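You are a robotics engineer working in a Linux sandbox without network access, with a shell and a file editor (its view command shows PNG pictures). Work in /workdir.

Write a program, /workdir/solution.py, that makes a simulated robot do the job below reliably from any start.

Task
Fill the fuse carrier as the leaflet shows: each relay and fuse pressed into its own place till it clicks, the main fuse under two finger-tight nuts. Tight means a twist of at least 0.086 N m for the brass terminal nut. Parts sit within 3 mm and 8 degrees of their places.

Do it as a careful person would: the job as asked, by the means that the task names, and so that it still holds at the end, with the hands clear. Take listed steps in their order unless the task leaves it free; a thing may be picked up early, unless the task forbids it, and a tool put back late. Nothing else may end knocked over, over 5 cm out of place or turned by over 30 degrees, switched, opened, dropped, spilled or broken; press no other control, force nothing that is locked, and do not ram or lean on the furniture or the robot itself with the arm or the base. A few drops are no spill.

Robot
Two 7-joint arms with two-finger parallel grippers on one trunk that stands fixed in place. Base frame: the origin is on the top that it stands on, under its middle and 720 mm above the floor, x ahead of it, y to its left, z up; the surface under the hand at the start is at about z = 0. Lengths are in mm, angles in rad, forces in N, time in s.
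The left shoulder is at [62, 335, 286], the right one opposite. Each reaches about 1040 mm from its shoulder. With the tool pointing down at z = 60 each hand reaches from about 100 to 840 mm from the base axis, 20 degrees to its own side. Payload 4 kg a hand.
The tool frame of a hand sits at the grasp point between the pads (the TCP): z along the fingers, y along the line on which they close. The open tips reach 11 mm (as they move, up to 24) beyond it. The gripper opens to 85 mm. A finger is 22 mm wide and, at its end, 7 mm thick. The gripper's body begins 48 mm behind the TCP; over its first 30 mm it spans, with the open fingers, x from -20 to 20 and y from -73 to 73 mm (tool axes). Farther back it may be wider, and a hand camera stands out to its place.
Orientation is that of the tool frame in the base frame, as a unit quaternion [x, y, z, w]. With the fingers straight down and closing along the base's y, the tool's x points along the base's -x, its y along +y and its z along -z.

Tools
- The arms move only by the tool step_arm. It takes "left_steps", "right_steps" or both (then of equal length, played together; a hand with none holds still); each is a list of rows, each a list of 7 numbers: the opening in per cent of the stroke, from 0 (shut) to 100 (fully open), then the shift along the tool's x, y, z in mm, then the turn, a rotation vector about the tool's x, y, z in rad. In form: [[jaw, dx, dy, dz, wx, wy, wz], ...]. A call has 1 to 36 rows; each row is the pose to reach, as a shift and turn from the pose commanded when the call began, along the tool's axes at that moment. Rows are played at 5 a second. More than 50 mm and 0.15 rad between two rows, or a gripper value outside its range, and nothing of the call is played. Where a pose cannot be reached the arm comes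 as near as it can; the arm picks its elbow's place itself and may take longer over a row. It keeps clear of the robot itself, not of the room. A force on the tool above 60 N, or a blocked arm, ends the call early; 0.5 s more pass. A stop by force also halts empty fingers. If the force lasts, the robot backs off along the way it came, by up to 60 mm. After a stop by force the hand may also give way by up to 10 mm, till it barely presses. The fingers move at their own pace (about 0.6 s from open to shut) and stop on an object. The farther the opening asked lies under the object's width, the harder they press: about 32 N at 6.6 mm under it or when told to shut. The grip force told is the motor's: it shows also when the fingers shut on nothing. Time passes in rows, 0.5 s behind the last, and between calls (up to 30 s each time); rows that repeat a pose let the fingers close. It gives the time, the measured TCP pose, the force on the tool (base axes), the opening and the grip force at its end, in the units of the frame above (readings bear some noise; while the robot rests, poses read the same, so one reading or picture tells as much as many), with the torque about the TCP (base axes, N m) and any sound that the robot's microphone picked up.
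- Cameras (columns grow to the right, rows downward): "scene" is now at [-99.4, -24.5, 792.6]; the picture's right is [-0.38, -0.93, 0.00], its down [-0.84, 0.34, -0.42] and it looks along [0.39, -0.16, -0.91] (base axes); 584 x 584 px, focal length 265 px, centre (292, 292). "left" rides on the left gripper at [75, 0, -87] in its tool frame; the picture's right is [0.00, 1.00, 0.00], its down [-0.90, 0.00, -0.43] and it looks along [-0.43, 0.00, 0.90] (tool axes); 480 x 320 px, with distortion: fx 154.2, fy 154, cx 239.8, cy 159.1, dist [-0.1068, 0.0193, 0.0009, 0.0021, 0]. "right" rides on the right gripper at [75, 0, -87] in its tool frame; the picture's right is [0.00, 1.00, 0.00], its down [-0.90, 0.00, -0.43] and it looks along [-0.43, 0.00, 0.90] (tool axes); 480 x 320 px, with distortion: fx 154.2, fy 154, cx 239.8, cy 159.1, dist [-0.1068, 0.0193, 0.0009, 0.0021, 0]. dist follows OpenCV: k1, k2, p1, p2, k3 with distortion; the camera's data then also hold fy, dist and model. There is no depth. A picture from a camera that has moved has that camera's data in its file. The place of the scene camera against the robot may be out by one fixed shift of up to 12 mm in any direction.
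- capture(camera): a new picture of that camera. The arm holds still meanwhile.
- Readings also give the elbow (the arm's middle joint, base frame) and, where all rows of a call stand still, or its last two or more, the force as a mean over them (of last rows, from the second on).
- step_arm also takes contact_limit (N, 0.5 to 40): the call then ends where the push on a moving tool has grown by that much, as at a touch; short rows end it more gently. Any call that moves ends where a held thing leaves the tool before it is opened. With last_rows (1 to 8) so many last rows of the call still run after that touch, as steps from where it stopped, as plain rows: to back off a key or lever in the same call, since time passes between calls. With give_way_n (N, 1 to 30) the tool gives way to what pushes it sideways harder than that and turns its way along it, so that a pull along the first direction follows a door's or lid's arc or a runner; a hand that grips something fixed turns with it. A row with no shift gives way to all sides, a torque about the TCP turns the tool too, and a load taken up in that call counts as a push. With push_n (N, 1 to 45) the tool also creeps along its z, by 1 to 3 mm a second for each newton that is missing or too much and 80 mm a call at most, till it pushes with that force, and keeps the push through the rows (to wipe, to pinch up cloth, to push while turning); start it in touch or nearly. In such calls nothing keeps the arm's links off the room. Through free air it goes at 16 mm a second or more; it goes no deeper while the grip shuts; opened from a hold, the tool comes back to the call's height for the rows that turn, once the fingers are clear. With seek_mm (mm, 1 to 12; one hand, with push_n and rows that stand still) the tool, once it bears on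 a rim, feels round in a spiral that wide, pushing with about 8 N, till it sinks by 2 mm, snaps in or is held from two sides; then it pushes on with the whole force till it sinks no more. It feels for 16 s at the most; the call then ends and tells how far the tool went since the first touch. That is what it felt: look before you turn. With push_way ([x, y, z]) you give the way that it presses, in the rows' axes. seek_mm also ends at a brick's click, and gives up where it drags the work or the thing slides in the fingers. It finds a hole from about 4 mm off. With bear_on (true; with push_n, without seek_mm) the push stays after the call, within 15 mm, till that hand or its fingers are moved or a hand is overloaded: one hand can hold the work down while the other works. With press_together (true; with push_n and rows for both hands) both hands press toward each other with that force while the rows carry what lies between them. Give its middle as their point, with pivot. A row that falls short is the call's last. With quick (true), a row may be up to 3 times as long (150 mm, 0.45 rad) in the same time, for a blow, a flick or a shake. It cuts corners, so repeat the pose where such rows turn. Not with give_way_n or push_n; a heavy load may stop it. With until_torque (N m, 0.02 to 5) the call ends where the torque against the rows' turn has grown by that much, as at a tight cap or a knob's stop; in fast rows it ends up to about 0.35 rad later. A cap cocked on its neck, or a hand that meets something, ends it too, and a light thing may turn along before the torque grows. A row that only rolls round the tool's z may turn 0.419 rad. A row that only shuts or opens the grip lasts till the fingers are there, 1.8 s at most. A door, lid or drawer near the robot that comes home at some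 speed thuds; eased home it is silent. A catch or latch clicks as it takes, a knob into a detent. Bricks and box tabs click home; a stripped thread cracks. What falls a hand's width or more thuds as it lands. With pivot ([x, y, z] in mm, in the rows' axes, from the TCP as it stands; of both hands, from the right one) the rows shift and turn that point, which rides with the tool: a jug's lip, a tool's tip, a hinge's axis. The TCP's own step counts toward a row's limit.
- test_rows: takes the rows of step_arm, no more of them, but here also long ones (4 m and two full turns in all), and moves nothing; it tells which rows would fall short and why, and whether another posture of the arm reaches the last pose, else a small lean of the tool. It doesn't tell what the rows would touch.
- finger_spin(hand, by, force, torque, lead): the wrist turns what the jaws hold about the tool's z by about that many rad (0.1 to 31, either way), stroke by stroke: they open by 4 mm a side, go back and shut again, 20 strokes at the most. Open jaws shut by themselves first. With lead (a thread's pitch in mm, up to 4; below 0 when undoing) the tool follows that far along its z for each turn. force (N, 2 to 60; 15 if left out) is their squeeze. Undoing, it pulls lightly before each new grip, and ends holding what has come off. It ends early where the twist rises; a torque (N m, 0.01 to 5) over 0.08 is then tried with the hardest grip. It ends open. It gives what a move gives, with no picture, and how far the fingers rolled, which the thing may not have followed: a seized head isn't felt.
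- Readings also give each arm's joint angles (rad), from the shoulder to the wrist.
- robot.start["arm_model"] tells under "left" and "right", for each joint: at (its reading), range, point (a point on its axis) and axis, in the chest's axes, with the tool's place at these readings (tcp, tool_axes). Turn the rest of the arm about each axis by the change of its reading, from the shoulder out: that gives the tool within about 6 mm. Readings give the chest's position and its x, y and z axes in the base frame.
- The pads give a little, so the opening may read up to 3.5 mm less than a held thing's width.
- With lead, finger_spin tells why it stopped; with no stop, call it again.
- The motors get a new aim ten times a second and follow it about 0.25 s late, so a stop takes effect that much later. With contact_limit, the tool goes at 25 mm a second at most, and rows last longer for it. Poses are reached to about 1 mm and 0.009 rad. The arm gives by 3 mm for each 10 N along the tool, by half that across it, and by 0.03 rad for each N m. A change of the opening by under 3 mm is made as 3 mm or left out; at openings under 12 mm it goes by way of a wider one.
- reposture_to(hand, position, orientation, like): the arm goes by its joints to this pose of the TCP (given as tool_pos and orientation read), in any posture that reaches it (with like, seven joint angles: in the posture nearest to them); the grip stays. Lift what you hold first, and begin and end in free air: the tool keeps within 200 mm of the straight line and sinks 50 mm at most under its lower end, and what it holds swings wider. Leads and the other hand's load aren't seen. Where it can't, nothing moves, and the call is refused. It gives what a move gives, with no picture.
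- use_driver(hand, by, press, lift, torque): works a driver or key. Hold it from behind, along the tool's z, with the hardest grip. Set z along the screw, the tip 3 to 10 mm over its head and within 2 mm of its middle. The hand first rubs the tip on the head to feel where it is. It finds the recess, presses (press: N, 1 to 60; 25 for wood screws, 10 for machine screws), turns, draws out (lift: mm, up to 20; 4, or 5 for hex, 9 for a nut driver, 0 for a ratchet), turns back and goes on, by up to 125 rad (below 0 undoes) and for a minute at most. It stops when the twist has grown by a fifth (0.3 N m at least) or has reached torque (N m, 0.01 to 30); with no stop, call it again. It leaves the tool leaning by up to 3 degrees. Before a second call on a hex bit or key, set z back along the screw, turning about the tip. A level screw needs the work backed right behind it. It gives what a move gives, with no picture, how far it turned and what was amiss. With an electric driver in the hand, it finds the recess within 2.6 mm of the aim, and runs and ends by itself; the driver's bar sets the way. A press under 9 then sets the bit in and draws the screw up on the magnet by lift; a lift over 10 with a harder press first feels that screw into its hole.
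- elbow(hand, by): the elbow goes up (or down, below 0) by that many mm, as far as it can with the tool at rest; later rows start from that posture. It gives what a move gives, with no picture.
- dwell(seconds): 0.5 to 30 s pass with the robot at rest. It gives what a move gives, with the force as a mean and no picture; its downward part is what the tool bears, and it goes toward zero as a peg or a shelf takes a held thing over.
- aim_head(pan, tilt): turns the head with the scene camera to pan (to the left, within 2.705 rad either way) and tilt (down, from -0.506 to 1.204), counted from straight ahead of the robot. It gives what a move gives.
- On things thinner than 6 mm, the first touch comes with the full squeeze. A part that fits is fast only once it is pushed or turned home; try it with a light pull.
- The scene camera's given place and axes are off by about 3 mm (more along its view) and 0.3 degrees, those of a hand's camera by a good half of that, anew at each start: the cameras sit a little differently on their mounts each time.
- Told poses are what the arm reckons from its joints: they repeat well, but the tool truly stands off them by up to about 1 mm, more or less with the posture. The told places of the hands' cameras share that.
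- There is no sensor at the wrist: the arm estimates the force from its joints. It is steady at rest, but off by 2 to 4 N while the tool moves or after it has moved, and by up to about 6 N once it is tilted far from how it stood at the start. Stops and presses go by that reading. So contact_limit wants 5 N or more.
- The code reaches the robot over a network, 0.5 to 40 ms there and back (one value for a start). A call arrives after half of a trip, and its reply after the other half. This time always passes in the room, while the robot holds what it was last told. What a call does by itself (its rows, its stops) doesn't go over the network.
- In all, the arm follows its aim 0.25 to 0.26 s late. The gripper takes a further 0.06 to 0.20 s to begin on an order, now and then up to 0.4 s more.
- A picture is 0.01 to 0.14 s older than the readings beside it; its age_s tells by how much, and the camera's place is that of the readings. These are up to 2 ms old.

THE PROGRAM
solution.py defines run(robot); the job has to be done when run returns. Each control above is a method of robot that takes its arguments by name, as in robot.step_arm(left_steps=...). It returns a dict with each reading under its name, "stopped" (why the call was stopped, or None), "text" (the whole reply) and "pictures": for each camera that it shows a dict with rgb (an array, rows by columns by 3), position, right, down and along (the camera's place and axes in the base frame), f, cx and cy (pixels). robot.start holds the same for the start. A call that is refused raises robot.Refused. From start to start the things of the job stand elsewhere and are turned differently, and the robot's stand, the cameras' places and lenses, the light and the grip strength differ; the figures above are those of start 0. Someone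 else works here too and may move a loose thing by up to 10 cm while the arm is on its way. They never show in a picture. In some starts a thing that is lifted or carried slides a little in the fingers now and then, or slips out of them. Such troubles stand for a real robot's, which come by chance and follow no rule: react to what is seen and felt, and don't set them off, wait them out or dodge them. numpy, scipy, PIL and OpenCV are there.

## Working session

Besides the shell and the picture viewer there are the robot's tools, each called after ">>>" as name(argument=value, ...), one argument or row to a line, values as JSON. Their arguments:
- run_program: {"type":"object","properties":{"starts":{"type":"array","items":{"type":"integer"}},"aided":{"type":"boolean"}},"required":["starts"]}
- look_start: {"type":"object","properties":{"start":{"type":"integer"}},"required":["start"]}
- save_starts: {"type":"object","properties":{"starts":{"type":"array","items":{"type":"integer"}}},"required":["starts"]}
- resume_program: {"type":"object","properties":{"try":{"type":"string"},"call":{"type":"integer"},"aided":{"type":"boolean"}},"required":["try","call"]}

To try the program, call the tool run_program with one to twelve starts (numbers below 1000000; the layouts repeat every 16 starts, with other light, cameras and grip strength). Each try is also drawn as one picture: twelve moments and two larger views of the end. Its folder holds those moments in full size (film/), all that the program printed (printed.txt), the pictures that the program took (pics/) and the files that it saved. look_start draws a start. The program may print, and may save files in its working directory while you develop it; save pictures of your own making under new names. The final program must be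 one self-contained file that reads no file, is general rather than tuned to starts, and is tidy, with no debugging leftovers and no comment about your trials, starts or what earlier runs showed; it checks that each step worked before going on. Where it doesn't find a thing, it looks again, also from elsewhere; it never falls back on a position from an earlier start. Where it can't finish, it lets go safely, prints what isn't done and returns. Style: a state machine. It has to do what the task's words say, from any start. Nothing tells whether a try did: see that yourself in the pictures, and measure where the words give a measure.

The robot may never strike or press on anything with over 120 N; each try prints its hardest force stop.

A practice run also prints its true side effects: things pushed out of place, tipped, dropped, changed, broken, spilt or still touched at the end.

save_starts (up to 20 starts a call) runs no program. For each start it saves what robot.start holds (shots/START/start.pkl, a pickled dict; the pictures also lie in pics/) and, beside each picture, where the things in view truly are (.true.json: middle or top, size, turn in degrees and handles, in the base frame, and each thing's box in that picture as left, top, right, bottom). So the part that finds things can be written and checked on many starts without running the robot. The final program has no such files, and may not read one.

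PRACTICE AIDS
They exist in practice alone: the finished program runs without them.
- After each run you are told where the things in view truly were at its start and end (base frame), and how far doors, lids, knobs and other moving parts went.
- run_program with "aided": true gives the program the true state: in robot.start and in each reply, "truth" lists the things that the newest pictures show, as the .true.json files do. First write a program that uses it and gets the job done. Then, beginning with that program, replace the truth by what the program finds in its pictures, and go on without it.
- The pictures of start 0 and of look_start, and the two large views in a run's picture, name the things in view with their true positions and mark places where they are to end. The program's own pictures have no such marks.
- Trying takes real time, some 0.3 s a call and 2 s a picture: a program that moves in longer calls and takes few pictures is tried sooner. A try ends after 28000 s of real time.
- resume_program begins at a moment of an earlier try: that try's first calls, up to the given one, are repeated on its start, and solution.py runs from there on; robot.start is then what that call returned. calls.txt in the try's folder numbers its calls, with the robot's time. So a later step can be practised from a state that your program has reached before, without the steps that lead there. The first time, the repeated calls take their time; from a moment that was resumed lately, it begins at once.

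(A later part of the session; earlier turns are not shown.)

```bash
cd /workdir && cat src/45_arm.py
```

```text
# ---------------------------------------------------------------- moving the arms

# Balls that enclose an arm: shares of the upper arm and forearm, and places in the tool frame, with their radii.
UPPER_BALLS = np.array([(0.45, 58), (0.6, 58), (0.74, 58), (0.87, 58), (1.0, 62)])
FORE_BALLS = np.array([(0.25, 52), (0.5, 48), (0.75, 48), (1.0, 52)])
WRIST_BALLS = np.array([(0, 0, -255, 48), (0, 0, -200, 50), (30, 0, -175, 42)], float)
HAND_BALLS = np.array([(0, 0, -120, 60), (86, 0, -97, 29), (-40, 0, -100, 28), (0, 45, -62, 41), (0, -45, -62, 41),
                       (0, 32, -25, 32), (0, -32, -25, 32), (0, 20, 8, 25), (0, -20, 8, 25), (0, 0, 28, 33)], float)
BALL_RADII = np.concatenate([UPPER_BALLS[:, 1], FORE_BALLS[:, 1], WRIST_BALLS[:, 3], HAND_BALLS[:, 3]])
LINKS = slice(0, len(BALL_RADII) - len(HAND_BALLS))
HAND = slice(LINKS.stop, None)
TRAVEL_MARGIN = 14.0
LOW, MIDDLING, HIGH = 320, 450, 620     # ceilings for the tool on its way
NUT_WIDTH = 14.5
WEDGED_GAP = 13.9           # the pads on a nut's flats stand closer than this
FLANGE_GAP = 15.15          # and on its flange, when it is upside down, farther apart than this
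PULL_FORCE = 29.0


def travel_cost(a, b):
    """About the time for a move by the joints."""
    span = np.abs(a - b)
    return 0.7 * span.max(axis=-1) + 0.1 * span.sum(axis=-1)


def joint_path(a, b):
    """Postures along a move by the joints, close enough for no part of the arm to jump."""
    return np.linspace(a, b, math.ceil(np.abs(b - a) @ (14, 14, 11, 11, 6, 6, 2)) + 2)


def shortened(waypoints, free):
    """A path without the waypoints that it can do without, and with the others drawn in."""
    for _ in range(3):
        i = 1
        while i < len(waypoints) - 1:
            before, after = waypoints[i - 1], waypoints[i + 1]
            inward = 0.7 * waypoints[i] + 0.15 * (before + after)
            if free(before, after):
                del waypoints[i]
                continue
            if free(before, inward) and free(inward, after):
                waypoints[i] = inward
            i += 1
    return waypoints


class Station:
    """The postures in which an arm can go straight through some poses, each row with its cost."""

    def __init__(self, arm, poses, postures, costs):
        self.arm, self.poses, self.postures, self.costs = arm, poses, postures, costs

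    def __bool__(self):
        return len(self.costs) > 0

    def costs_from(self, joints):
        return self.costs + travel_cost(joints[..., None, :], self.postures[:, 0])

    def cost(self):
        return self.costs_from(self.arm.joints).min()

    def only(self, rows):
        return Station(self.arm, self.poses, self.postures[rows], self.costs[rows])


class Arm:
    """One arm with its hand, its camera and what it holds."""

    def __init__(self, rig, hand):
        self.rig, self.hand = rig, hand
        self.chain = Chain(rig.readings["arm_model"][hand], np.array(rig.readings["chest position"]))
        self.side = np.sign(self.chain.shoulder[1])
        self.aim, self.opening = self.tool, self.gap
        self.mount_error = np.eye(4)
        self.load = None            # the thing that it holds
        self.grip = None            # that thing's frame in the tool frame
        self.retreat = []           # the poses by which it draws back while it is among things
        self.top_colour = None      # the bench's colour as its camera shows it
        self.random = np.random.default_rng(0)

    def reading(self, name):
        return np.array(self.rig.readings[f"{self.hand}_{name}"], float)

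    @property
    def tool(self):
        return pose(self.reading("tool_pos"), Rotation.from_quat(self.reading("orientation")).as_matrix())

    @property
    def joints(self):
        return self.reading("joint angles")

    @property
    def gap(self):
        return float(np.clip(self.reading("finger_gap"), 0, FULL_GAP))

    @property
    def other(self):
        return next(arm for arm in self.rig.arms if arm is not self)

    # ------------------------------------------------ its shape

    def balls(self, joints):
        elbow, wrist, tcp, rotation = (part[:, None] for part in self.chain.forward(joints))
        riding = np.vstack([WRIST_BALLS, HAND_BALLS])[:, :3] @ rotation[:, 0].transpose(0, 2, 1) + tcp
        upper = self.chain.shoulder + UPPER_BALLS[:, :1] * (elbow - self.chain.shoulder)
        return np.concatenate([upper, elbow + FORE_BALLS[:, :1] * (wrist - elbow), riding], axis=1)

    def solids(self, joints=None):
        """The links and the hand as they stand, or would in a posture."""
        elbow, wrist, tcp, rotation = (part[0] for part in self.chain.forward(self.joints if joints is None else joints))
        tool = self.tool if joints is None else pose(tcp, rotation)
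        upper, fore = unit(elbow - self.chain.shoulder), unit(wrist - elbow)
        links = [rod(self.chain.shoulder + 40 * upper, elbow + 50 * upper, 60),
                 rod(elbow - 45 * fore, wrist + 45 * fore, 52),
                 disc(0, 0, 50, -self.chain.hand - 45, -145).placed(tool),
                 block(35, 0, 35, 46, -190, -150).placed(tool)]
        return links + placed(hand_solids(round(self.gap)), tool)

    @staticmethod
    def own_room(balls):
        """How far the hand stays from its own upper arm."""
        spans = np.linalg.norm(balls[:, HAND, None] - balls[:, None, :len(UPPER_BALLS)], axis=-1)
        return (spans - BALL_RADII[HAND, None] - UPPER_BALLS[:, 1]).min(axis=(1, 2))

    def clearance(self, joints, bulk, which=slice(None)):
        """How far the arm stays from the solids and from itself, in each of a stack of postures."""
        balls = self.balls(joints)
        return np.minimum((bulk.distance(balls[:, which]) - BALL_RADII[which]).min(axis=1), self.own_room(balls))

    # ------------------------------------------------ planning

    def discomfort(self, joints):
        """The cost of postures near a joint's end or a singularity, flipped, low, high, far across or behind."""
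        slack = self.chain.slack(joints)
        cost = 3 * np.maximum(0.4 - slack, 0).sum(axis=1) + 4 * np.maximum(0.35 - np.abs(joints[:, 5]), 0)
        cost += 2 * np.maximum(0.2 - np.abs(joints[:, 1]), 0) + 6 * np.maximum(0.6 - joints[:, 3], 0)
        elbow, wrist, tcp, _ = self.chain.forward(joints)
        cost += 1.5 * (joints[:, 5] < 0) + np.maximum(np.abs(joints[:, 0]) - 1.6, 0)
        cost += np.maximum(tcp[:, 2] - 420, 0) / 50 + np.maximum(-tcp[:, 0], 0) / 60
        cost += np.maximum(480 - elbow[:, 2], 0) / 150 + np.maximum(-self.side * wrist[:, 1] - 150, 0) / 250
        return np.where((slack.min(axis=1) > 0.03) & (joints[:, 3] > 0.25), cost, np.inf)

    def station(self, poses, bulk=None):
        """The ways to stand at the first of some poses so that straight moves reach the others."""
        postures, costs = None, None
        for tool in reversed(poses):
            joints = self.chain.postures(tool)
            if not len(joints):
                return Station(self, poses, np.zeros((0, len(poses), 7)), np.zeros(0))
            cost = self.discomfort(joints)
            if bulk is not None:
                room = self.clearance(joints, bulk, LINKS)
                cost = np.where(room > 4, cost + np.maximum(30 - room, 0) / 20, np.inf)
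            if postures is None:
                postures, costs = joints[:, None], cost
            else:
                jump = (np.abs(joints[:, None] - postures[:, 0]) * (1, 1, 1, 1, 1, 1, 0.3)).max(axis=-1)
                nearest = jump.argmin(axis=1)
                jump = jump.min(axis=1)
                costs = np.where(jump < 0.7, np.maximum(costs[nearest], cost) + jump, np.inf)
                postures = np.concatenate([joints[:, None], postures[nearest]], axis=1)
        return Station(self, poses, postures, costs).only(np.isfinite(costs))

    def can_go_to(self, target):
        """Whether a short straight move keeps the links off the room and off the other arm."""
        station = self.station([self.aim, target], Bulk(self.rig.room.solids() + self.other.solids()))
        return bool(station) and np.abs(station.postures[:, 0] - self.joints).max(axis=1).min() < 0.3

    def room_table(self, joints, bulk, ceiling):
        """All the distances that a stack of postures has to keep. Under a lower ceiling the tool stays over the bench."""
        balls, tcp = self.balls(joints), self.chain.forward(joints)[2]
        room = bulk.distances(balls).reshape(*balls.shape[:2], -1) - BALL_RADII[:, None]
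        room = np.c_[room.reshape(len(joints), -1), self.own_room(balls), ceiling - tcp[:, 2]]
        if ceiling < HIGH:
            low, high = self.rig.room.bench
            room = np.c_[room, tcp[:, :2] - low - 60, high - 150 - tcp[:, :2]]
        return room

    def route(self, goal, bulk, ceiling):
        """Waypoints of a free path by the joints, or None. Two trees of postures grow till they meet.

        What is closer than the margin at either end may only fall back from there.
        """
        ends = np.array([self.joints, goal])
        at_ends = self.room_table(ends, bulk, ceiling)

        def free(a, b):
            path = joint_path(a, b)
            away = np.abs(path - ends[:, None]).max(axis=2, keepdims=True)
            needed = np.minimum((at_ends[:, None] - 2 + 15 * away).min(axis=0), TRAVEL_MARGIN)
            return bool((self.room_table(path, bulk, ceiling) >= needed).all())

        if free(*ends):
            return list(ends)
        trees = [[[ends[0]]], [[ends[1]]]]
        for count in range(500):
            spread = min(0.2 + count / 300, 1.0) * np.array([1, 1, 1, 1, 1, 1, 0.4])
            aim = self.random.normal(ends[0] + self.random.uniform(-0.2, 1.2) * (ends[1] - ends[0]), spread)
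            aim = np.clip(aim, self.chain.range[:, 0] + 0.12, self.chain.range[:, 1] - 0.12)
            branches = []
            for tree, reach in zip(trees[::1 - 2 * (count % 2)], (0.5, 9)):
                branch = tree[travel_cost(np.array([branch[-1] for branch in tree]), aim).argmin()]
                aim = branch[-1] + (aim - branch[-1]) * min(1, reach / np.abs(aim - branch[-1]).max())
                if not free(branch[-1], aim):
                    break
                tree.append(branch + [aim])
                branches.append(tree[-1])
            else:
                first, second = branches[::1 - 2 * (count % 2)]
                return shortened(first + second[-2::-1], free)
        return None

    def obstacles(self):
        room = self.rig.room
        parts = [Solid(thing.frame, np.ptp(thing.kind.corners, axis=0) / 2) for thing in [*room.loose, *room.fitted.values()]]
        return Bulk(room.bounds() + room.fixtures() + room.berth() + room.bumps + self.other.solids() + parts)

    # ------------------------------------------------ moving

    def repose(self, joints):
        """Moves by the joints, and tells whether it came to that posture.

        What the robot refuses is done in halves, and at last on a straight line.
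        """
        _, _, tcp, rotation = (part[0] for part in self.chain.forward(joints))
        try:
            self.rig.call("reposture_to", hand=self.hand, position=tcp.tolist(), like=joints.tolist(),
                          orientation=Rotation.from_matrix(rotation).as_quat().tolist())
            self.aim = pose(tcp, rotation)
        except Refusal:
            if np.abs(joints - self.joints).max() > 0.6:
                return self.repose((self.joints + joints) / 2) and self.repose(joints)
            self.move(pose(tcp, rotation))
        short = np.linalg.norm(self.tool[:3, 3] - tcp)
        if self.rig.stopped or short > 10:
            self.aim = self.tool
            self.check_hold()
            if "blocked" in str(self.rig.stopped):
                self.note_bump(joints)
            raise Trouble(f"the {self.hand} arm ended {short:.0f} mm from its aim: {self.rig.stopped}")
        self.check_hold()
        return np.abs(self.joints - joints).max() < 0.55

    def note_bump(self, goal):
        """Marks the space just ahead of the elbow and the wrist, on their way to a posture, as taken."""
        for now, soon in self.chain.forward(np.linspace(self.joints, goal, 50)[:2])[:2]:
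            x, y, z = now + 130 * unit(soon - now)
            self.rig.room.bumps.append(disc(x, y, 70, z - 90, z + 90))

    def follow(self, waypoints):
        """Moves through postures, in stretches over which the tool keeps near a straight line. Tells whether it got through."""
        for path in map(joint_path, waypoints, waypoints[1:]):
            tcp, i = self.chain.forward(path)[2], 0
            while i < len(path) - 1:
                for j in range(len(path) - 1, i, -1):
                    stray = np.linalg.norm(tcp[i:j + 1] - np.linspace(tcp[i], tcp[j], j - i + 1), axis=1).max()
                    if stray < 150 and tcp[i:j + 1, 2].min() > min(tcp[i, 2], tcp[j, 2]) - 30:
                        break
                if not self.repose(path[j]):
                    return False
                i = j
        return True

    def make_way(self, solids, wanted):
        """Draws back toward its own side, so that some solids have the wanted room or as much as may be."""
        bulk, avoid, now = self.obstacles(), Bulk(solids), self.joints
        room = self.clearance(now, avoid)[0]
        if room > wanted / 2:
            return
        goals = []
        for azimuth, radius, height in self.random.uniform((-0.1, 280, -60), (1.6, 560, 160), (14, 3)):
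            offset = (radius * math.cos(azimuth), self.side * radius * math.sin(azimuth), height)
            goals.append(self.chain.postures(pose(self.chain.shoulder + offset, DOWN)))
        goals = np.vstack(goals)
        goals[:, 6] = np.clip(now[6], -2.5, 2.5)
        goals = goals[np.argsort(travel_cost(goals, now))[:400]]
        goals = np.vstack([now + share * (goals - now) for share in (0.35, 0.65, 1)])
        rooms = self.clearance(goals, avoid)
        costs = self.discomfort(goals) + travel_cost(goals, now) + np.maximum(wanted - rooms, 0) / 12
        costs[(rooms < max(room, 0) + 10) | (self.clearance(goals, bulk) < 30)] = np.inf
        for row in np.argsort(costs)[:30:10]:
            waypoints = np.isfinite(costs[row]) and self.route(goals[row], bulk, MIDDLING if self.load else HIGH)
            if waypoints and self.follow(waypoints):
                return

    def fits_beside(self, postures, bulk):
        """Whether the arm keeps off some solids in a stack of postures, be it narrowly with its hand."""
        _, _, tcp, rotation = self.chain.forward(postures[0])
        return (self.clearance(postures, bulk, LINKS).min() > 10
                and hand_clearance(pose(tcp[0], rotation[0]), self.gap, bulk, 9) > 8)

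    def travel(self, station, alone=False):
        """Goes through free air to a station's first pose, a load as low as may be.

        The other arm makes way unless it has to stay.
        """
        for attempt, (share, ceiling) in enumerate(((0, LOW), (0, MIDDLING), (0, MIDDLING), (0.1, MIDDLING),
                                                    (0.25, MIDDLING), (0, HIGH), (0.1, HIGH), (0.5, HIGH))):
            if attempt == 2 and not self.load:
                self.make_way(self.other.solids(), 200)
            crowded = self.clearance(station.postures[:, 0], Bulk(self.other.solids()), LINKS) < 15
            afar = np.abs(station.postures[:, 0] - self.joints).max(axis=1) > 0.3
            order = np.argsort(station.costs_from(self.joints) + afar + crowded * (9 if alone else 1))
            postures = station.postures[order[int(share * len(order))]]
            if not alone:
                swept = [*np.linspace(self.joints, postures[0], 7)[0 if self.load else 4:], postures[-1]]
                self.other.make_way([solid for joints in swept for solid in self.solids(joints)], 150 if self.load else 80)
            if self.fits_beside(postures, Bulk(self.other.solids())):
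                waypoints = self.route(postures[0], self.obstacles(), ceiling if self.load else HIGH)
                if waypoints and self.follow(waypoints):
                    return
        raise Trouble(f"the {self.hand} arm finds no free way")

    def play(self, steps, **options):
        """Goes through pairs of an opening and a pose. Tells whether the call was stopped."""
        back, (self.opening, target) = inverse(self.aim), steps[-1]
        rows = [[100 * opening / FULL_GAP, *(back @ tool)[:3, 3].tolist(), *turn_of((back @ tool)[:3, :3]).tolist()]
                for opening, tool in steps]
        self.rig.call("step_arm", **{f"{self.hand}_steps": rows}, **options)
        short = "out of reach" in self.rig.readings["text"] or apart(self.tool, target)[0] > 12
        self.aim = self.tool if short or self.rig.stopped or "push_n" in options else target
        self.check_hold()
        return bool(self.rig.stopped)

    def move(self, target=None, opening=None, pace=40.0, hold=1, **options):
        """Moves the tool on a straight line and holds it there for some rows. Tells whether that was stopped."""
        opening = self.opening if opening is None else float(min(opening, FULL_GAP))
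        target = self.aim if target is None else target
        distance, angle = apart(self.aim, target)
        count = min(math.ceil(max(distance / pace, angle / 0.13)), 32) or 1
        shares = np.minimum(np.arange(1, count + hold + 1) / count, 1)
        return self.play([(opening, between(self.aim, target, share)) for share in shares], **options)

    def reach(self, target, slack=3.0, **options):
        """A straight move that has to arrive."""
        self.move(target, **options)
        distance, angle = apart(self.tool, target)
        if distance > slack or angle > slack / 60:
            raise Trouble(f"the {self.hand} hand ended {distance:.0f} mm from its aim: {self.rig.stopped}")

    def trim(self, target):
        """Goes gently to a pose and takes out what the tool falls short of it."""
        self.reach(target, pace=6, hold=2, contact_limit=10)
        for _ in range(2):
            error = target[:3, 3] - self.tool[:3, 3]
            if np.linalg.norm(error) > 0.45:
                self.move(moved(self.aim, error), hold=2)

    def push(self, force, target=None, hold=9, **options):
        """Presses straight down, or with a force below zero pulls straight up."""
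        self.move(target, hold=hold, push_n=abs(force), push_way=(-np.sign(force) * self.aim[2, :3]).tolist(), **options)

    def wrench(self, swing):
        """Opens, swings back through five poses, shuts, and goes through them. Gives the gaps midway and at the end.

        It ends early if the nut's corners wedge the pads apart, or squeeze them off.
        """
        gaps, wide = [], NUT_WIDTH + 8
        back = [(wide, tool) for tool in [self.aim] + swing[-2::-1] + swing[:1]]
        for steps in (back + [(0, tool) for tool in swing[:3]], [(0, tool) for tool in swing[3:]]):
            if self.play(steps, quick=True):
                if "left the tool" not in self.rig.stopped:
                    raise Trouble(f"the stroke was stopped: {self.rig.stopped}")
                self.move(opening=wide, hold=2)
                return [NUT_WIDTH]
            gaps.append(self.gap)
            if self.gap > WEDGED_GAP:
                break
        return gaps

    def close_on(self, tool, grasp):
        """From a stand-off, goes to a grasp and shuts the fingers; they have to meet the part's width."""
        opening, self.retreat = self.opening, [self.aim]
        touched = self.move(tool, pace=6, contact_limit=8)
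        short = apart(self.tool, tool)[0]
        if short > (3 if touched else 4):
            raise Trouble(f"the fingers end {short:.0f} mm short of the part: {self.rig.stopped}")
        if touched:
            self.move(moved(self.aim, 0.8 * unit(self.retreat[0][:3, 3] - tool[:3, 3])))
        self.move(opening=0, hold=2)
        gap = self.gap
        if gap < 5 or abs(gap - grasp.width) > (12 if grasp.rough else 4.6 if grasp.width == NUT.high[0] * 2 else 2.5):
            self.move(opening=opening)
            raise Trouble(f"the fingers shut at {gap:.0f} mm, not at {grasp.width:.0f}")

    def lift_off(self):
        """Raises what it has gripped, and tells whether that came. A part that sticks is drawn out by a steady pull."""
        start = self.tool[2, 3]
        if not self.move(between(self.aim, self.retreat[0], 0.22), pace=5, contact_limit=12):
            return True
        for _ in range(10):
            self.push(-PULL_FORCE, hold=31)
            if self.tool[2, 3] > start + 25:
                return True
        return False

    def let_go(self, opening):
        self.load = None
        self.move(opening=opening, hold=2)
        self.withdraw()

    def withdraw(self):
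        """Goes back out of the narrow place that the hand is in."""
        while self.retreat:
            self.move(self.retreat.pop(0), pace=25)

    def check_hold(self):
        if self.load and self.gap < 5:
            raise Trouble(f"the {self.load.name} has left the fingers")
        if self.load:
            self.load.frame = self.tool @ self.grip

    def take(self, thing, frame):
        """Notes that the shut fingers hold a part, which they have centred and squared between them."""
        grip = inverse(self.tool) @ frame
        across = grip[:3, np.abs(grip[1, :3]).argmax()]
        grip = twisted(grip, turn_of(turn_onto(across, np.sign(across[1]) * Y)))
        grip[1, 3] -= apply(grip, (thing.kind.low + thing.kind.high) / 2)[1]
        self.load, self.grip = thing, grip
        self.check_hold()

    def picture(self):
        return self.rig.robot.capture(camera=self.hand)["pictures"][self.hand]

    def look(self):
        return self.rig.view(self.picture(), self)

    def look_twice(self, target):
        """Two views of a point, with the hand turned about its fingers between them."""
        views, bulk = [self.look()], self.obstacles()

        def room(roll):
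            joints = self.joints + np.append(np.zeros(6), roll * self.chain.sign[6])
            turned = [rolled_by(self.aim, roll * share) for share in (0.33, 0.67, 1)]
            least = min(20 * self.chain.slack(joints)[6], *(hand_clearance(tool, self.gap, bulk, 8) for tool in turned))
            return least * (1 - 0.6 * self.rig.room.hidden(target, turned[-1]))

        roll = max((0.7, -0.7, 0.4, -0.4), key=room)
        self.move(rolled_by(self.aim, roll) if room(roll) > 2 else backed(self.aim, 40), hold=3)
        return views + [self.look()]


class Rig:
    """The robot: its latest readings, its arms and the room that it knows."""

    def __init__(self, robot):
        self.robot, self.readings = robot, dict(robot.start)
        self.arms = [Arm(self, hand) for hand in HANDS]
        self.room = Room([arm.chain.shoulder for arm in self.arms])
        self.clicked = False        # whether the latest sound of a push fit was that of its going home

    @property
    def stopped(self):
        return self.readings.get("stopped")

    def call(self, name, **arguments):
        try:
            self.readings.update(getattr(self.robot, name)(**arguments))
        except self.robot.Refused as refusal:
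            raise Refusal(f"{name} was refused: {refusal}") from None
        for sound in re.findall(r"snap|click|pop", " ".join(re.findall(r"heard:.*", self.readings["text"]))):
            self.clicked = sound != "pop"

    def view_as_at(self, owner, picture, readings):
        """The view of a picture that was taken at earlier readings."""
        now, self.readings = self.readings, readings
        view, self.readings = self.view(picture, owner), now
        return view

    def view(self, picture, owner=None):
        """A picture, with what the robot hides in it marked and, once the room is known, its colours sorted."""
        view, behind = View(picture, owner.mount_error if owner else np.eye(4)), []
        load = next((arm.load for arm in self.arms if arm.load), None)
        bulky = POST[:3] + self.room.columns
        for arm in self.arms:
            solids = arm.solids()
            links, hand = (solids[:2], solids[4:-4]) if arm is owner else (solids[:4], solids[4:])
            if arm.load:
                side = apply(inverse(arm.tool), view.eye)[1]
                behind = [finger for finger, sign in zip(hand[:6], (-1, 1) * 3) if sign * side < arm.gap / 2]
            if arm is owner or arm.load:
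                view.free &= 1 - view.cover([solid for solid in hand if solid not in behind], 0.5)
            bulky = bulky + links + ([] if arm is owner or arm.load else hand)
        if load:
            beside = Bulk(bulky).distances(np.linspace(view.eye, load.middle, 12)[:-1]).min(axis=0) > 18
            behind += itertools.compress(bulky, beside)
        view.free &= 1 - view.cover([solid for solid in bulky if solid not in behind], 3)
        if owner:
            view.expect(self.room, behind)
            owner.top_colour = view.balance(view.bare, owner.top_colour)
            view.tints = Tints(view, owner.top_colour[1])
        else:
            view.balance(view.cover([block(200, 0, 200, 450, 0, 0)], 0) & view.free, None)
        return view
```

```bash
cd /workdir && cat src/50_plan.py
```

```text
# ---------------------------------------------------------------- choosing grasps and places

STAND_OFF = 70.0
HOVER = 85.0
OVER_RIM = 22.0
THREAD_LENGTH = 8.9         # from where a nut sits when it is set on, to home
STROKE = 1.0
HAND_OVER_COST = 3.0
PARK_COST = 16.0


class Grasp:
    """A pose of the tool in a part's frame. A rough one only serves to get the part out into the open."""

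    def __init__(self, tool, width, cost=0.0, rough=False, margin=1.0):
        self.tool, self.width, self.cost, self.rough = tool, width, cost, rough
        self.margin = margin        # the room that the hand wants with it
        self.lean = math.acos(np.clip(-tool[2, 2], -1, 1))
        self.may_seat = self.lean < 0.5 and not rough


@functools.lru_cache(maxsize=None)
def grasps_of(kind):
    """The grasps with the pads flat on two sides of a part's body, the firmest first."""
    middle, half = (kind.low + kind.high) / 2, (kind.high - kind.low) / 2
    grasps = []
    for along, across in itertools.permutations(range(3), 2):
        if np.ptp(kind.corners[:, across]) > 2 * half[across] + 1:
            continue
        aside, width = 3 - along - across, 2 * half[across]
        face = np.stack(np.meshgrid(*[np.arange(0.5 - h, h) if i != across else [0] for i, h in enumerate(half)]), -1)
        face = middle + face.reshape(-1, 3)
        deepest = min(2 * half[along] - (3.5 if kind is NUT else 1.7), 21)
        depths = [deepest] + [depth for depth in (14, 10.5, 8, 6, 4.3) if depth < deepest - 1.2]
        for sign, flip, depth, lean, slide in itertools.product(
                (1, -1), (1, -1), depths, (0, 0.1, -0.1, 0.26, -0.26, 0.46, -0.46, 0.68, -0.68),
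                (0, 4, -4, 8, -8, 12, -12, 15, -15)):
            approach, closing = sign * np.eye(3)[along], flip * np.eye(3)[across]
            rotation = np.array([np.cross(closing, approach), closing, approach]).T @ spins(lean, 1)
            tip = middle + approach * (depth - half[along] - PAD_HALF * abs(math.sin(lean))) + slide * np.eye(3)[aside]
            local = (face - tip) @ rotation
            area = np.count_nonzero((np.abs(local[:, 0]) < PAD_HALF) & (local[:, 2] < 0))
            if area >= 50 and (kind is not NUT or abs((middle - tip) @ rotation[:, 0]) < PAD_HALF - 2.5):
                cost = 1.2 * math.log(460 / area) + 2.5 * abs(lean) + 0.03 * abs(slide)
                grasps.append(Grasp(pose(tip - tip_reach(width) * rotation[:, 2], rotation), width, cost))
    return sorted(grasps, key=lambda grasp: grasp.cost)


def rough_grasps(thing, leans):
    """Grasps at any turn and at some leans, across whatever corners of the part lie between the pads."""
    corners = [solid.corners() for solid in thing.solids()]
    shares = np.linspace(0, 1, 8)[:, None, None, None]
    points = np.vstack([(c[:, None] + shares * (c - c[:, None])).reshape(-1, 3) for c in corners])
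    grasps = []
    for yaw, lean, slide, lift in itertools.product(np.arange(24) * math.pi / 12, leans, (0, 6, -6, 12, -12), (1.7, 4.5, 7.7)):
        frame = pose((*thing.middle[:2], points[:, 2].min() + lift), turn(Z * yaw) @ DOWN) @ pose(X * slide)
        frame = moved(frame @ pose(rotation=spins(lean, 1)), Z * PAD_HALF * abs(math.sin(lean)))
        local = apply(inverse(frame), points)
        local = local[(np.abs(local[:, 0]) < PAD_HALF) & (local[:, 2] < -1.5)]
        if len(local) < 20:
            continue
        low, high = local[:, 1].min(), local[:, 1].max()
        skew = abs(local[local[:, 1] < low + 1, 0].mean() - local[local[:, 1] > high - 1, 0].mean()) / (high - low + 1)
        if 7 < high - low < 72 and skew < 0.5 and (thing.kind is not NUT or abs(slide) < PAD_HALF - 2.5):
            tool = frame @ pose((0, (low + high) / 2, -tip_reach(high - low)))
            cost = 3 + 3 * skew + 2.5 * abs(lean) + 0.06 * abs(slide) + 0.2 * lift
            grasps.append(Grasp(inverse(thing.frame) @ tool, high - low, cost, rough=True))
    return sorted(grasps, key=lambda grasp: grasp.cost)


@functools.lru_cache(maxsize=50000)
def hands_fit(a, b):
    """Whether two hands leave each other room on one part, both shut and while either is open."""
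    return all(hand_clearance(inverse(one.tool) @ two.tool, two.width + play, hand_bulk(round(one.width)))
               > 1.2 + a.margin for one, two, play in ((a, b, 10), (b, a, 10), (a, b, 0)))


def overhead_posture(arm, room):
    """A posture with the hand over the carrier's sockets, in which it can roll all the way round."""
    bulk, options = Bulk(room.solids()), []
    for x, y, z in itertools.product((0, 50), (20, -40, 80), (110, 150)):
        station = arm.station([pose(apply(room.carrier, (x, y, z)), DOWN)], bulk)
        if station:
            postures = station.postures[:, 0] * [1, 1, 1, 1, 1, 1, 0]
            costs = arm.discomfort(postures) + travel_cost(postures[:, :6], arm.joints[:6])
            options.append((costs.min() + (x + abs(y - 20) + z) / 60, postures[costs.argmin()]))
    if not options:
        raise Trouble(f"the {arm.hand} hand doesn't reach over the carrier")
    return min(options, key=lambda option: option[0])[1]


def swing_of(tool, stud, height):
    """The five poses of a stroke about a stud, from the pose in the middle of a stroke on a nut that is home."""
    return [moved(twisted(pose(stud), Z * angle) @ moved(tool, -stud), Z * height)
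            for angle in np.linspace(STROKE / 2, -STROKE / 2, 5)]


def tips_on(point, rotation):
    """The pose in which the lowest edge of the shut finger tips lies on a point."""
    tips = hand_skin(0)[0] @ rotation.T
    return pose(point - tips[tips[:, 2] < tips[:, 2].min() + 0.1].mean(axis=0), rotation)


class Move:
    """A planned use of one arm: its grasp, the part's frame, the station, how wide it opens there, and the cost."""

    def __init__(self, grasp, frame, station, opening, cost):
        self.grasp, self.frame, self.station, self.opening, self.cost = grasp, frame, station, opening, cost
        self.arm, self.tool = station.arm, frame @ grasp.tool


class Planner:
    """Plans how one step's part gets from where it is to its place."""

    def __init__(self, rig, step):
        self.rig, self.room, self.step, self.kind = rig, rig.room, step, LEAFLET[step][0]
        self.fixed = Bulk(self.room.bounds() + self.room.fixtures())
        self.round_place = Bulk(self.fixed.solids + self.room.fitted_solids()).near(self.room.place(step)[:3, 3], 260)
        self.seatings = {}
        self.shunned = []

    def shun(self, arm, tool):
        """Notes an arm's pose that didn't work out."""
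        self.shunned.append((arm, tool))
        self.seatings.clear()

    def dislike(self, arm, tool):
        return sum(1.5 for other, bad in self.shunned
                   if other is arm and apart(bad, tool)[0] < 25 and apart(bad, tool)[1] < 0.3)

    def entry(self, arm, grasp, frame, ways, bulk, plays):
        """The move that brings a grasp down to a frame, or None.

        It takes the first of some ways in that the arm can go, each a list of offsets, and the widest play that fits.
        """
        tool = frame @ grasp.tool
        for play in plays:
            room = hand_clearance(tool, grasp.width + play, bulk)
            if room > grasp.margin:
                break
        else:
            return None
        if hand_clearance(tool, grasp.width, bulk) < grasp.margin:
            return None
        for way in ways:
            poses = [moved(tool, offset) for offset in way] + [tool]
            station = arm.station(poses, self.fixed)
            passed = poses[0], between(*poses[:2], 0.57), between(*poses[-2:], 0.8)
            if station and all(hand_clearance(one, grasp.width + play, bulk) > grasp.margin for one in passed):
                break
        else:
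            return None
        cost = 0.1 * (plays[0] - play) + 0.3 * max(1.7 - room, 0) + self.dislike(arm, tool)
        return Move(grasp, frame, station, grasp.width + play, cost)

    def ways_in(self, arm):
        """The ways down to the place: from straight above, or from a little aside."""
        inward = unit((arm.chain.shoulder - self.room.place(self.step)[:3, 3]) * (1, 1, 0))
        return [(Z * HOVER + shift, Z * OVER_RIM) for shift in (0, 35 * inward, 25 * X)]

    def seating(self, arm, grasp):
        """The best move that puts the part home with a grasp, or None. A nut only goes onto its stud."""
        if not grasp.may_seat:
            return None
        if (arm, grasp) not in self.seatings:
            place, moves = moved(self.room.place(self.step), Z * THREAD_LENGTH * (self.kind is NUT)), []
            for k in range(self.kind.symmetry):
                frame = rolled_by(place, 2 * math.pi * k / self.kind.symmetry)
                move = self.entry(arm, grasp, frame, self.ways_in(arm), self.round_place, (9, 6, 3.5))
                if move:
                    move.cost += 0.8 * k * (self.kind is not NUT) + 4 * grasp.lean + min(move.station.costs.min(), 4)
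                    moves.append(move)
            self.seatings[arm, grasp] = min(moves, key=lambda move: move.cost, default=None)
        return self.seatings[arm, grasp]

    def wrenching(self):
        """The best move that turns a nut, or None. The pads grip it with their edges, clear of the main fuse's body."""
        place, moves = self.room.place(self.step), []
        outward = X * np.sign(LEAFLET[self.step][2])
        for arm, yaw, lean in itertools.product(self.rig.arms, (0, math.pi), (0, 0.1, -0.1, 0.2, -0.2)):
            rotation = turn(Y * lean) @ turn(Z * yaw) @ DOWN
            grasp = Grasp(backed(pose(turn(Y * lean) @ outward * 6.5 - 0.5 * Z, rotation), tip_reach(NUT_WIDTH)), NUT_WIDTH)
            swing = swing_of(place @ grasp.tool, place[:3, 3], 0)
            for way in self.ways_in(arm):
                poses = [moved(swing[2], offset) for offset in way] + [swing[0], swing[2], swing[4]]
                station = arm.station(poses, self.fixed)
                if station and min(hand_clearance(tool, NUT_WIDTH + 8, self.round_place) for tool in poses) > 0:
                    cost = station.cost() + 8 * abs(lean) + self.dislike(arm, swing[2])
                    moves.append(Move(grasp, place, station, NUT_WIDTH + 8, cost))
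                    break
        return min(moves, key=lambda move: move.cost, default=None)

    def pressing(self):
        """The best move that sets the shut finger tips on the top of the part in its place, or None."""
        place, moves = self.room.place(self.step), []
        for arm, yaw, lean in itertools.product(self.rig.arms, np.arange(4) * math.pi / 2, (0, 0.2, -0.2)):
            grasp = Grasp(tips_on(Z * self.kind.high[2], turn(Y * lean) @ turn(Z * yaw) @ DOWN), 0)
            moves.append(self.entry(arm, grasp, place, self.ways_in(arm), self.round_place, (0,)))
        return min(filter(None, moves), key=lambda move: move.cost + move.station.cost() + 20 * move.grasp.lean, default=None)

    def takers(self, arm):
        """The arm's ways to put the part home, the best first."""
        if arm not in self.seatings:
            grasps = [grasp for grasp in grasps_of(self.kind) if grasp.lean < 0.3]
            moves = filter(None, (self.seating(arm, grasp) for grasp in grasps[:500]))
            self.seatings[arm] = sorted(itertools.islice(moves, 80), key=lambda move: move.grasp.cost + move.cost)
        return self.seatings[arm]

    def take_overs(self, giver, grasp):
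        """The other arm's seating moves whose grasps fit beside the giver's, the best first."""
        return (move for move in self.takers(giver.other) if not grasp.rough and hands_fit(grasp, move.grasp))

    def onward(self, arm, grasp):
        """The cost of the rest of the step once an arm holds the part."""
        seating = self.seating(arm, grasp)
        if seating:
            return seating.cost
        taker = next(self.take_overs(arm, grasp), None)
        return HAND_OVER_COST + taker.grasp.cost + taker.cost if taker else PARK_COST

    def least_onward(self, arm, grasp):
        if grasp.may_seat and self.takers(arm):
            return self.takers(arm)[0].cost - 0.5
        takers = self.takers(arm.other)
        return min(HAND_OVER_COST + takers[0].grasp.cost + takers[0].cost, PARK_COST) if takers else PARK_COST

    def best_pick(self, grasps, frame, bulk):
        best, floors = None, {}
        for grasp, arm in itertools.product(grasps, self.rig.arms):
            if best and grasp.cost + floors.get(arm, 0) + self.least_onward(arm, grasp) > best.cost:
                continue
            ways = [(Z * STAND_OFF,), (-STAND_OFF * (frame @ grasp.tool)[:3, 2],)]
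            move = self.entry(arm, grasp, frame, ways, bulk, (14, 9, 5))
            if move:
                move.cost += 0.5 * move.station.cost()
                floors[arm] = min(floors.get(arm, np.inf) + 0.01, move.cost)
                move.cost += grasp.cost
                if not best or move.cost + self.least_onward(arm, grasp) < best.cost:
                    move.cost += self.onward(arm, grasp)
                    best = move if not best or move.cost < best.cost else best
        return best

    def pick(self, thing):
        """The best move that takes up a loose part, its cost being that of the whole step; or None."""
        bulk = Bulk(self.room.solids(but=thing)).near(thing.middle, 260)
        square = [grasp for grasp in grasps_of(self.kind) if thing.frame[2, :3] @ grasp.tool[:3, 2] < -0.7]
        move = self.best_pick(square, thing.frame, bulk)
        for leans in ((0, 0.3, -0.3), (0.6, -0.6), (0.95, -0.95)):
            move = move or self.best_pick(rough_grasps(thing, leans), thing.frame, bulk)
        return move

    def ways_out(self, thing):
        """The shifts by which a part can slide into the open, those that end with the most room first."""
        around, points = Bulk(self.room.solids(but=thing)[1:]), apply(thing.frame, [(0, 0, 0), *thing.kind.corners])
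        least, ways = np.minimum(around.distance(points) - 1.5, 2), []
        for heading, length in itertools.product(np.arange(16) * math.pi / 8, (30, 55)):
            shift = length * turn(Z * heading)[:, 0]
            if (around.distance(points + np.linspace(0, 1, 9)[:, None, None] * shift) >= least).all():
                room = around.distance(thing.middle + shift + [0 * Z, 80 * Z])
                ways.append((np.minimum(room, (50, 110)) @ (1, 0.5) - 0.1 * length, shift))
        return [shift for _, shift in sorted(ways, key=lambda way: -way[0])]

    def dragging(self, thing):
        """The move that sets the shut finger tips on a part and slides it into the open, or None."""
        bulk, tools = Bulk(self.room.solids(but=thing)).near(thing.middle, 320), []
        for lean, heading, yaw in itertools.product((0, 0.25, 0.45, 0.65), *[np.arange(8) * math.pi / 4] * 2):
            if lean or not heading:
                rotation = turn(lean * turn(Z * heading)[:, 0]) @ turn(Z * yaw) @ DOWN
                tools += [(8 * lean, tips_on(thing.top, rotation)),
                          (8 * lean + 4, backed(pose(thing.top, rotation), tip_reach(0)))]
        tools = sorted((one for one in tools if hand_clearance(backed(one[1], -1), 0, bulk) > 1.5), key=lambda one: one[0])
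        for shift in self.ways_out(thing)[:8]:
            moves = []
            for (cost, tool), arm in itertools.product(tools[:60], self.rig.arms):
                poses = [backed(tool, STAND_OFF), tool, moved(tool, shift), backed(moved(tool, shift), STAND_OFF)]
                passed = poses + [between(a, b, 0.5) for a, b in zip(poses, poses[1:])]
                station = all(hand_clearance(one, 0, bulk) > 1.5 for one in passed) and arm.station(poses, self.fixed)
                if station:
                    cost += 0.5 * station.cost() + self.dislike(arm, tool)
                    moves.append(Move(Grasp(inverse(thing.frame) @ tool, 0), thing.frame, station, 0, cost))
            if moves:
                return min(moves, key=lambda move: move.cost)
        return None

    def backdrop(self, tool, point):
        """How much bare top lies behind a point as a hand's camera sees it, from 0 to 1."""
        eye = apply(tool, CAMERA_MOUNT[:3, 3])
        if eye[2] < point[2] + 30:
            return 0.0
        behind = eye + (point - eye) * eye[2] / (eye[2] - point[2])
        room = Bulk(self.room.fixtures()).distance(behind[None])[0]
        return float(ramp(room, 20, 90) * self.room.on_bench(behind, 90))

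    def meeting(self, giver, held, seating):
        """Stations for a hand-over, one for the giver and one for the taker; or None."""
        taker, random = giver.other, giver.random
        turns = Rotation.random(4000, random_state=random).as_matrix()
        give, take = turns @ held.tool[:3, 2], turns @ seating.grasp.tool[:3, 2]
        turns = turns[(give[:, 2] < 0.15) & (take[:, 2] < 0.15) & (giver.side * (take - give)[:, 1] > 0.5)]
        furniture, options = Bulk(self.room.fixtures()), []
        for rotation in turns[:220]:
            frame = pose(random.uniform((170, -280, 85), (450, 280, 230)), rotation)
            a, b = frame @ held.tool, frame @ seating.grasp.tool
            giving = giver.station([a, backed(a, STAND_OFF)])
            taking = giving and taker.station([backed(b, STAND_OFF), b])
            if taking:
                taking.costs = taking.costs + seating.station.costs_from(taking.postures[:, 1]).min(axis=1)
                below = furniture.distance(frame[None, :3, 3] * (1, 1, 0))[0]
                sight = sum(self.backdrop(backed(tool, STAND_OFF), frame[:3, 3]) for tool in (a, b))
                cost = frame[2, 3] / 90 + 1.5 * ramp(below, 70, 10) - (1.5 if giver.load.colour in PLAIN else 0.6) * sight
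                options.append((cost + giving.cost() + taking.cost(), giving, taking))
        bulk = Bulk(self.room.solids())
        for _, *stations in sorted(options, key=lambda option: option[0])[:60]:
            giving, taking = (station.only(np.min([station.arm.clearance(joints, bulk) for joints in
                                                   station.postures.transpose(1, 0, 2)], axis=0) > 16)
                              for station in stations)
            if giving and taking:
                giving = giving.only([giving.costs_from(giver.joints).argmin()])
                there = Bulk(giver.solids(giving.postures[0, 0]))
                gone = Bulk(giver.solids(giving.postures[0, 1]))
                taking = taking.only(np.min([taker.clearance(taking.postures[:, k], bulk, LINKS)
                                             for k, bulk in ((0, there), (1, there), (1, gone))], axis=0) > 25)
                if taking and taker.clearance(taking.postures[:, 0], there).max() > 0:
                    return giving, taking
        return None

    def parking(self, arm, grasp):
        """The move that lays the held part on a free spot from which the step can go on, or None."""
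        thing = arm.load
        if grasp.rough:
            upright = thing.frame[:3, :3]
        else:
            up = max(np.vstack([np.eye(3), -np.eye(3)]), key=lambda axis: -axis @ grasp.tool[:3, 2])
            upright = turn_onto(up, Z)
        bulk = Bulk(self.room.solids())
        spots = level_grid(pose(), np.arange(140, 500, 30.0), np.arange(-330, 331, 30.0)).reshape(-1, 3)
        room = Bulk(self.room.solids()[1:]).distance(spots + 12 * Z)
        rank = np.abs(spots[:, 1]) / 100 + np.abs(spots[:, 0] - 280) / 150 + np.maximum(75 - room, 0) / 10
        options = []
        for spot, yaw in itertools.product(spots[np.argsort(rank)[:8]], np.arange(8) * math.pi / 4):
            frame = pose(spot, turn(Z * yaw) @ upright)
            tips = apply(frame @ grasp.tool, hand_skin(round(grasp.width))[0])
            frame = moved(frame, Z * max(0.3 - apply(frame, thing.kind.corners)[:, 2].min(), 1.5 - tips[:, 2].min()))
            move = self.entry(arm, grasp, frame, [(Z * STAND_OFF,)], bulk.near(spot, 260), (12,))
            if move:
                options.append((move.cost + 0.5 * move.station.cost() + 0.1 * len(options) ** 0.5, move))
        moves = [move for _, move in sorted(options, key=lambda option: option[0])]
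        for move in moves[:6] if not grasp.rough else ():
            thing.frame = move.frame
            again = self.pick(thing)
            if again and again.cost < PARK_COST:
                return move
        return moves[0] if moves else None

    def lookout(self, target, distance, whim=0.0, aslant=False):
        """A station from which a hand's camera looks down on a target, or None; with whim not always the best."""
        bulk, options, random = Bulk(self.room.solids() + self.room.berth()), [], self.rig.arms[0].random
        for arm, yaw, (slant, heading) in itertools.product(
                self.rig.arms, np.arange(8) * math.pi / 4 + random.uniform(0, 0.8),
                ((0.3, 0), (0.0, 0), (0.4, 1.4), (0.4, -1.4), (0.55, 0))):
            ray = turn(Z * (yaw + heading)) @ (math.sin(slant), 0, -math.cos(slant))
            rotation = turn(Z * yaw) @ DOWN
            rotation = turn(0.6 * turn_of(turn_onto(rotation @ (-0.3, 0, 0.954), ray))) @ rotation
            tool = pose(target - distance * ray - rotation @ CAMERA_MOUNT[:3, 3], rotation)
            station = min(tool[0, 3], apply(tool, -Z * arm.chain.hand)[0]) > 50 and arm.station([tool])
            if station:
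                cost = station.cost() + 6 * self.room.hidden(target, tool) + self.dislike(arm, tool)
                cost += 12 * (0.55 - slant) if aslant else slant
                options.append((cost + random.uniform(0, whim), station))
        for _, station in sorted(options, key=lambda option: option[0]):
            station = station.only(station.arm.clearance(station.postures[:, 0], bulk) > 10)
            if station:
                return station
        return self.lookout(target, distance + 45, whim, aslant) if distance < 330 else None
```

```bash
cd /workdir && cat src/25_room.py; awk 'length>120{print FILENAME":"FNR": "$0}' src/20*.py src/30*.py src/35*.py
```

```text
# ---------------------------------------------------------------- what stands and lies about

class Thing:
    """A part that has been seen."""

    def __init__(self, kind, colour, frame, merit=0.0):
        self.kind, self.colour, self.frame = kind, colour, frame
        self.merit = merit          # how well the pictures bear it out, from 0 to 1
        self.weight = 0.0           # the same in pixels
        self.others = ()            # the other sorts that it might be
        self.blur = 0.0             # millimetres to a pixel in the best picture of it
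        self.shade = 0.0            # of a relay: the votes for grey, less those for black
        self.examined = 0           # how often it was seen from close by and from two sides
        self.failures = 0           # tries to take it that came to nothing

    @property
    def middle(self):
        return self.frame[:3, 3]

    @property
    def top(self):
        """The point of its upper side that lies over the middle of its body."""
        middle, half = (self.kind.low + self.kind.high) / 2, (self.kind.high - self.kind.low) / 2
        return apply(self.frame, middle) + Z / (np.abs(self.frame[2, :3]) / half).max()

    @property
    def sort(self):
        return self.kind, self.colour

    @property
    def name(self):
        return f"{self.colour} {self.kind.name}"

    def solids(self):
        return placed(self.kind.solids, self.frame)


class Room:
    """The bench and all that is known to be on it."""

    def __init__(self, shoulders):
        self.columns = [disc(x, y, radius, low, z + high) for x, y, z in shoulders
                        for radius, low, high in ((50, 0, 0), (62, z - 55, 60))]
        self.bench = None           # lowest and highest x and y
        self.carrier = self.leaflet = self.rack = None
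        self.loose = []
        self.fitted = {}
        self.bumps = []             # where something unseen has stopped an arm

    def furniture(self):
        known = ((CARRIER + STUDS, self.carrier), (LEAFLET_STAND, self.leaflet), ([RACK], self.rack))
        return [solid for shape, frame in known if frame is not None for solid in placed(shape, frame)]

    def fixtures(self):
        return POST + self.columns + self.furniture()

    def berth(self):
        """The room to leave round the leaflet, which a touch would push away."""
        shape = [Solid(solid.frame, solid.half + 25) for solid in LEAFLET_STAND]
        return [] if self.leaflet is None else placed(shape, self.leaflet)

    def bounds(self):
        """The top, and walls round the bench's far edge and its sides."""
        if self.leaflet is None:
            return [block(0, 0, 3000, 3000, -500, 0), block(1000, 0, 500, 3000, 0, 280)]
        (_, right), (far, left) = self.bench + [[12], [-12]]
        return [block(0, 0, 3000, 3000, -500, 0), block(far + 500, 0, 500, 3000, 0, 2000),
                block(0, right - 500, 3000, 500, 0, 2000), block(0, left + 500, 3000, 500, 0, 2000)]

    def fitted_solids(self):
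        return [solid for thing in self.fitted.values() for solid in thing.solids()]

    def solids(self, but=None):
        loose = [solid for thing in self.loose if thing is not but for solid in thing.solids()]
        return self.bounds() + self.fixtures() + self.fitted_solids() + loose

    def wanted(self):
        """The sorts of the parts that aren't home yet."""
        return list(dict.fromkeys(line[:2] for step, line in enumerate(LEAFLET) if step not in self.fitted))

    def in_doubt(self, thing):
        """Whether a part is a relay that might still be either black or grey."""
        return (thing.colour in PLAIN and all((RELAY, colour) in self.wanted() for colour in PLAIN)
                and abs(thing.shade) < 0.9 and thing.examined < 4)

    def forget_doubles(self, thing):
        """Drops the entries close to a part that may well be other sightings of it."""
        self.loose = [other for other in self.loose
                      if other is thing or thing.sort not in other.others or apart(other.frame, thing.frame)[0] > 30]

    def place(self, step):
        """The frame of a step's part when it is home."""
        kind, _, x, y = LEAFLET[step]
        return self.carrier @ pose((x, y, kind.seat))

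    def hidden(self, target, tool):
        """How far the fixtures stand between a hand's camera and a part at a point, from 0 to 1."""
        eye = apply(tool, CAMERA_MOUNT[:3, 3])
        line = np.linspace(target + 30 * unit(eye - target), eye, 30)
        return float(ramp(Bulk(self.fixtures()).distance(line).min(), 14, 4))

    def on_bench(self, points, margin):
        flat = np.asarray(points)[..., :2]
        return ((flat > self.bench[0] + margin) & (flat < self.bench[1] - margin)).all(axis=-1)

    def tops(self):
        """The raised level faces that a part may lie on: their frames and half sizes."""
        faces = ((self.carrier, HOUSING.half[:2]), (self.rack, RACK.half[:2]))
        return [(frame, half) for frame, half in faces if frame is not None]


src/35_furniture.py:83:     sights = [(view, wooden(view.rgb).astype(np.float32), view.free > view.cover(placed(CARRIER, carrier), 2), Z * depth)
src/35_furniture.py:113:         return cv2.matchTemplate((ramp(darkness, 0.1, 0.6) * view.shows(grid)).astype(np.float32), pattern, cv2.TM_CCORR)
```

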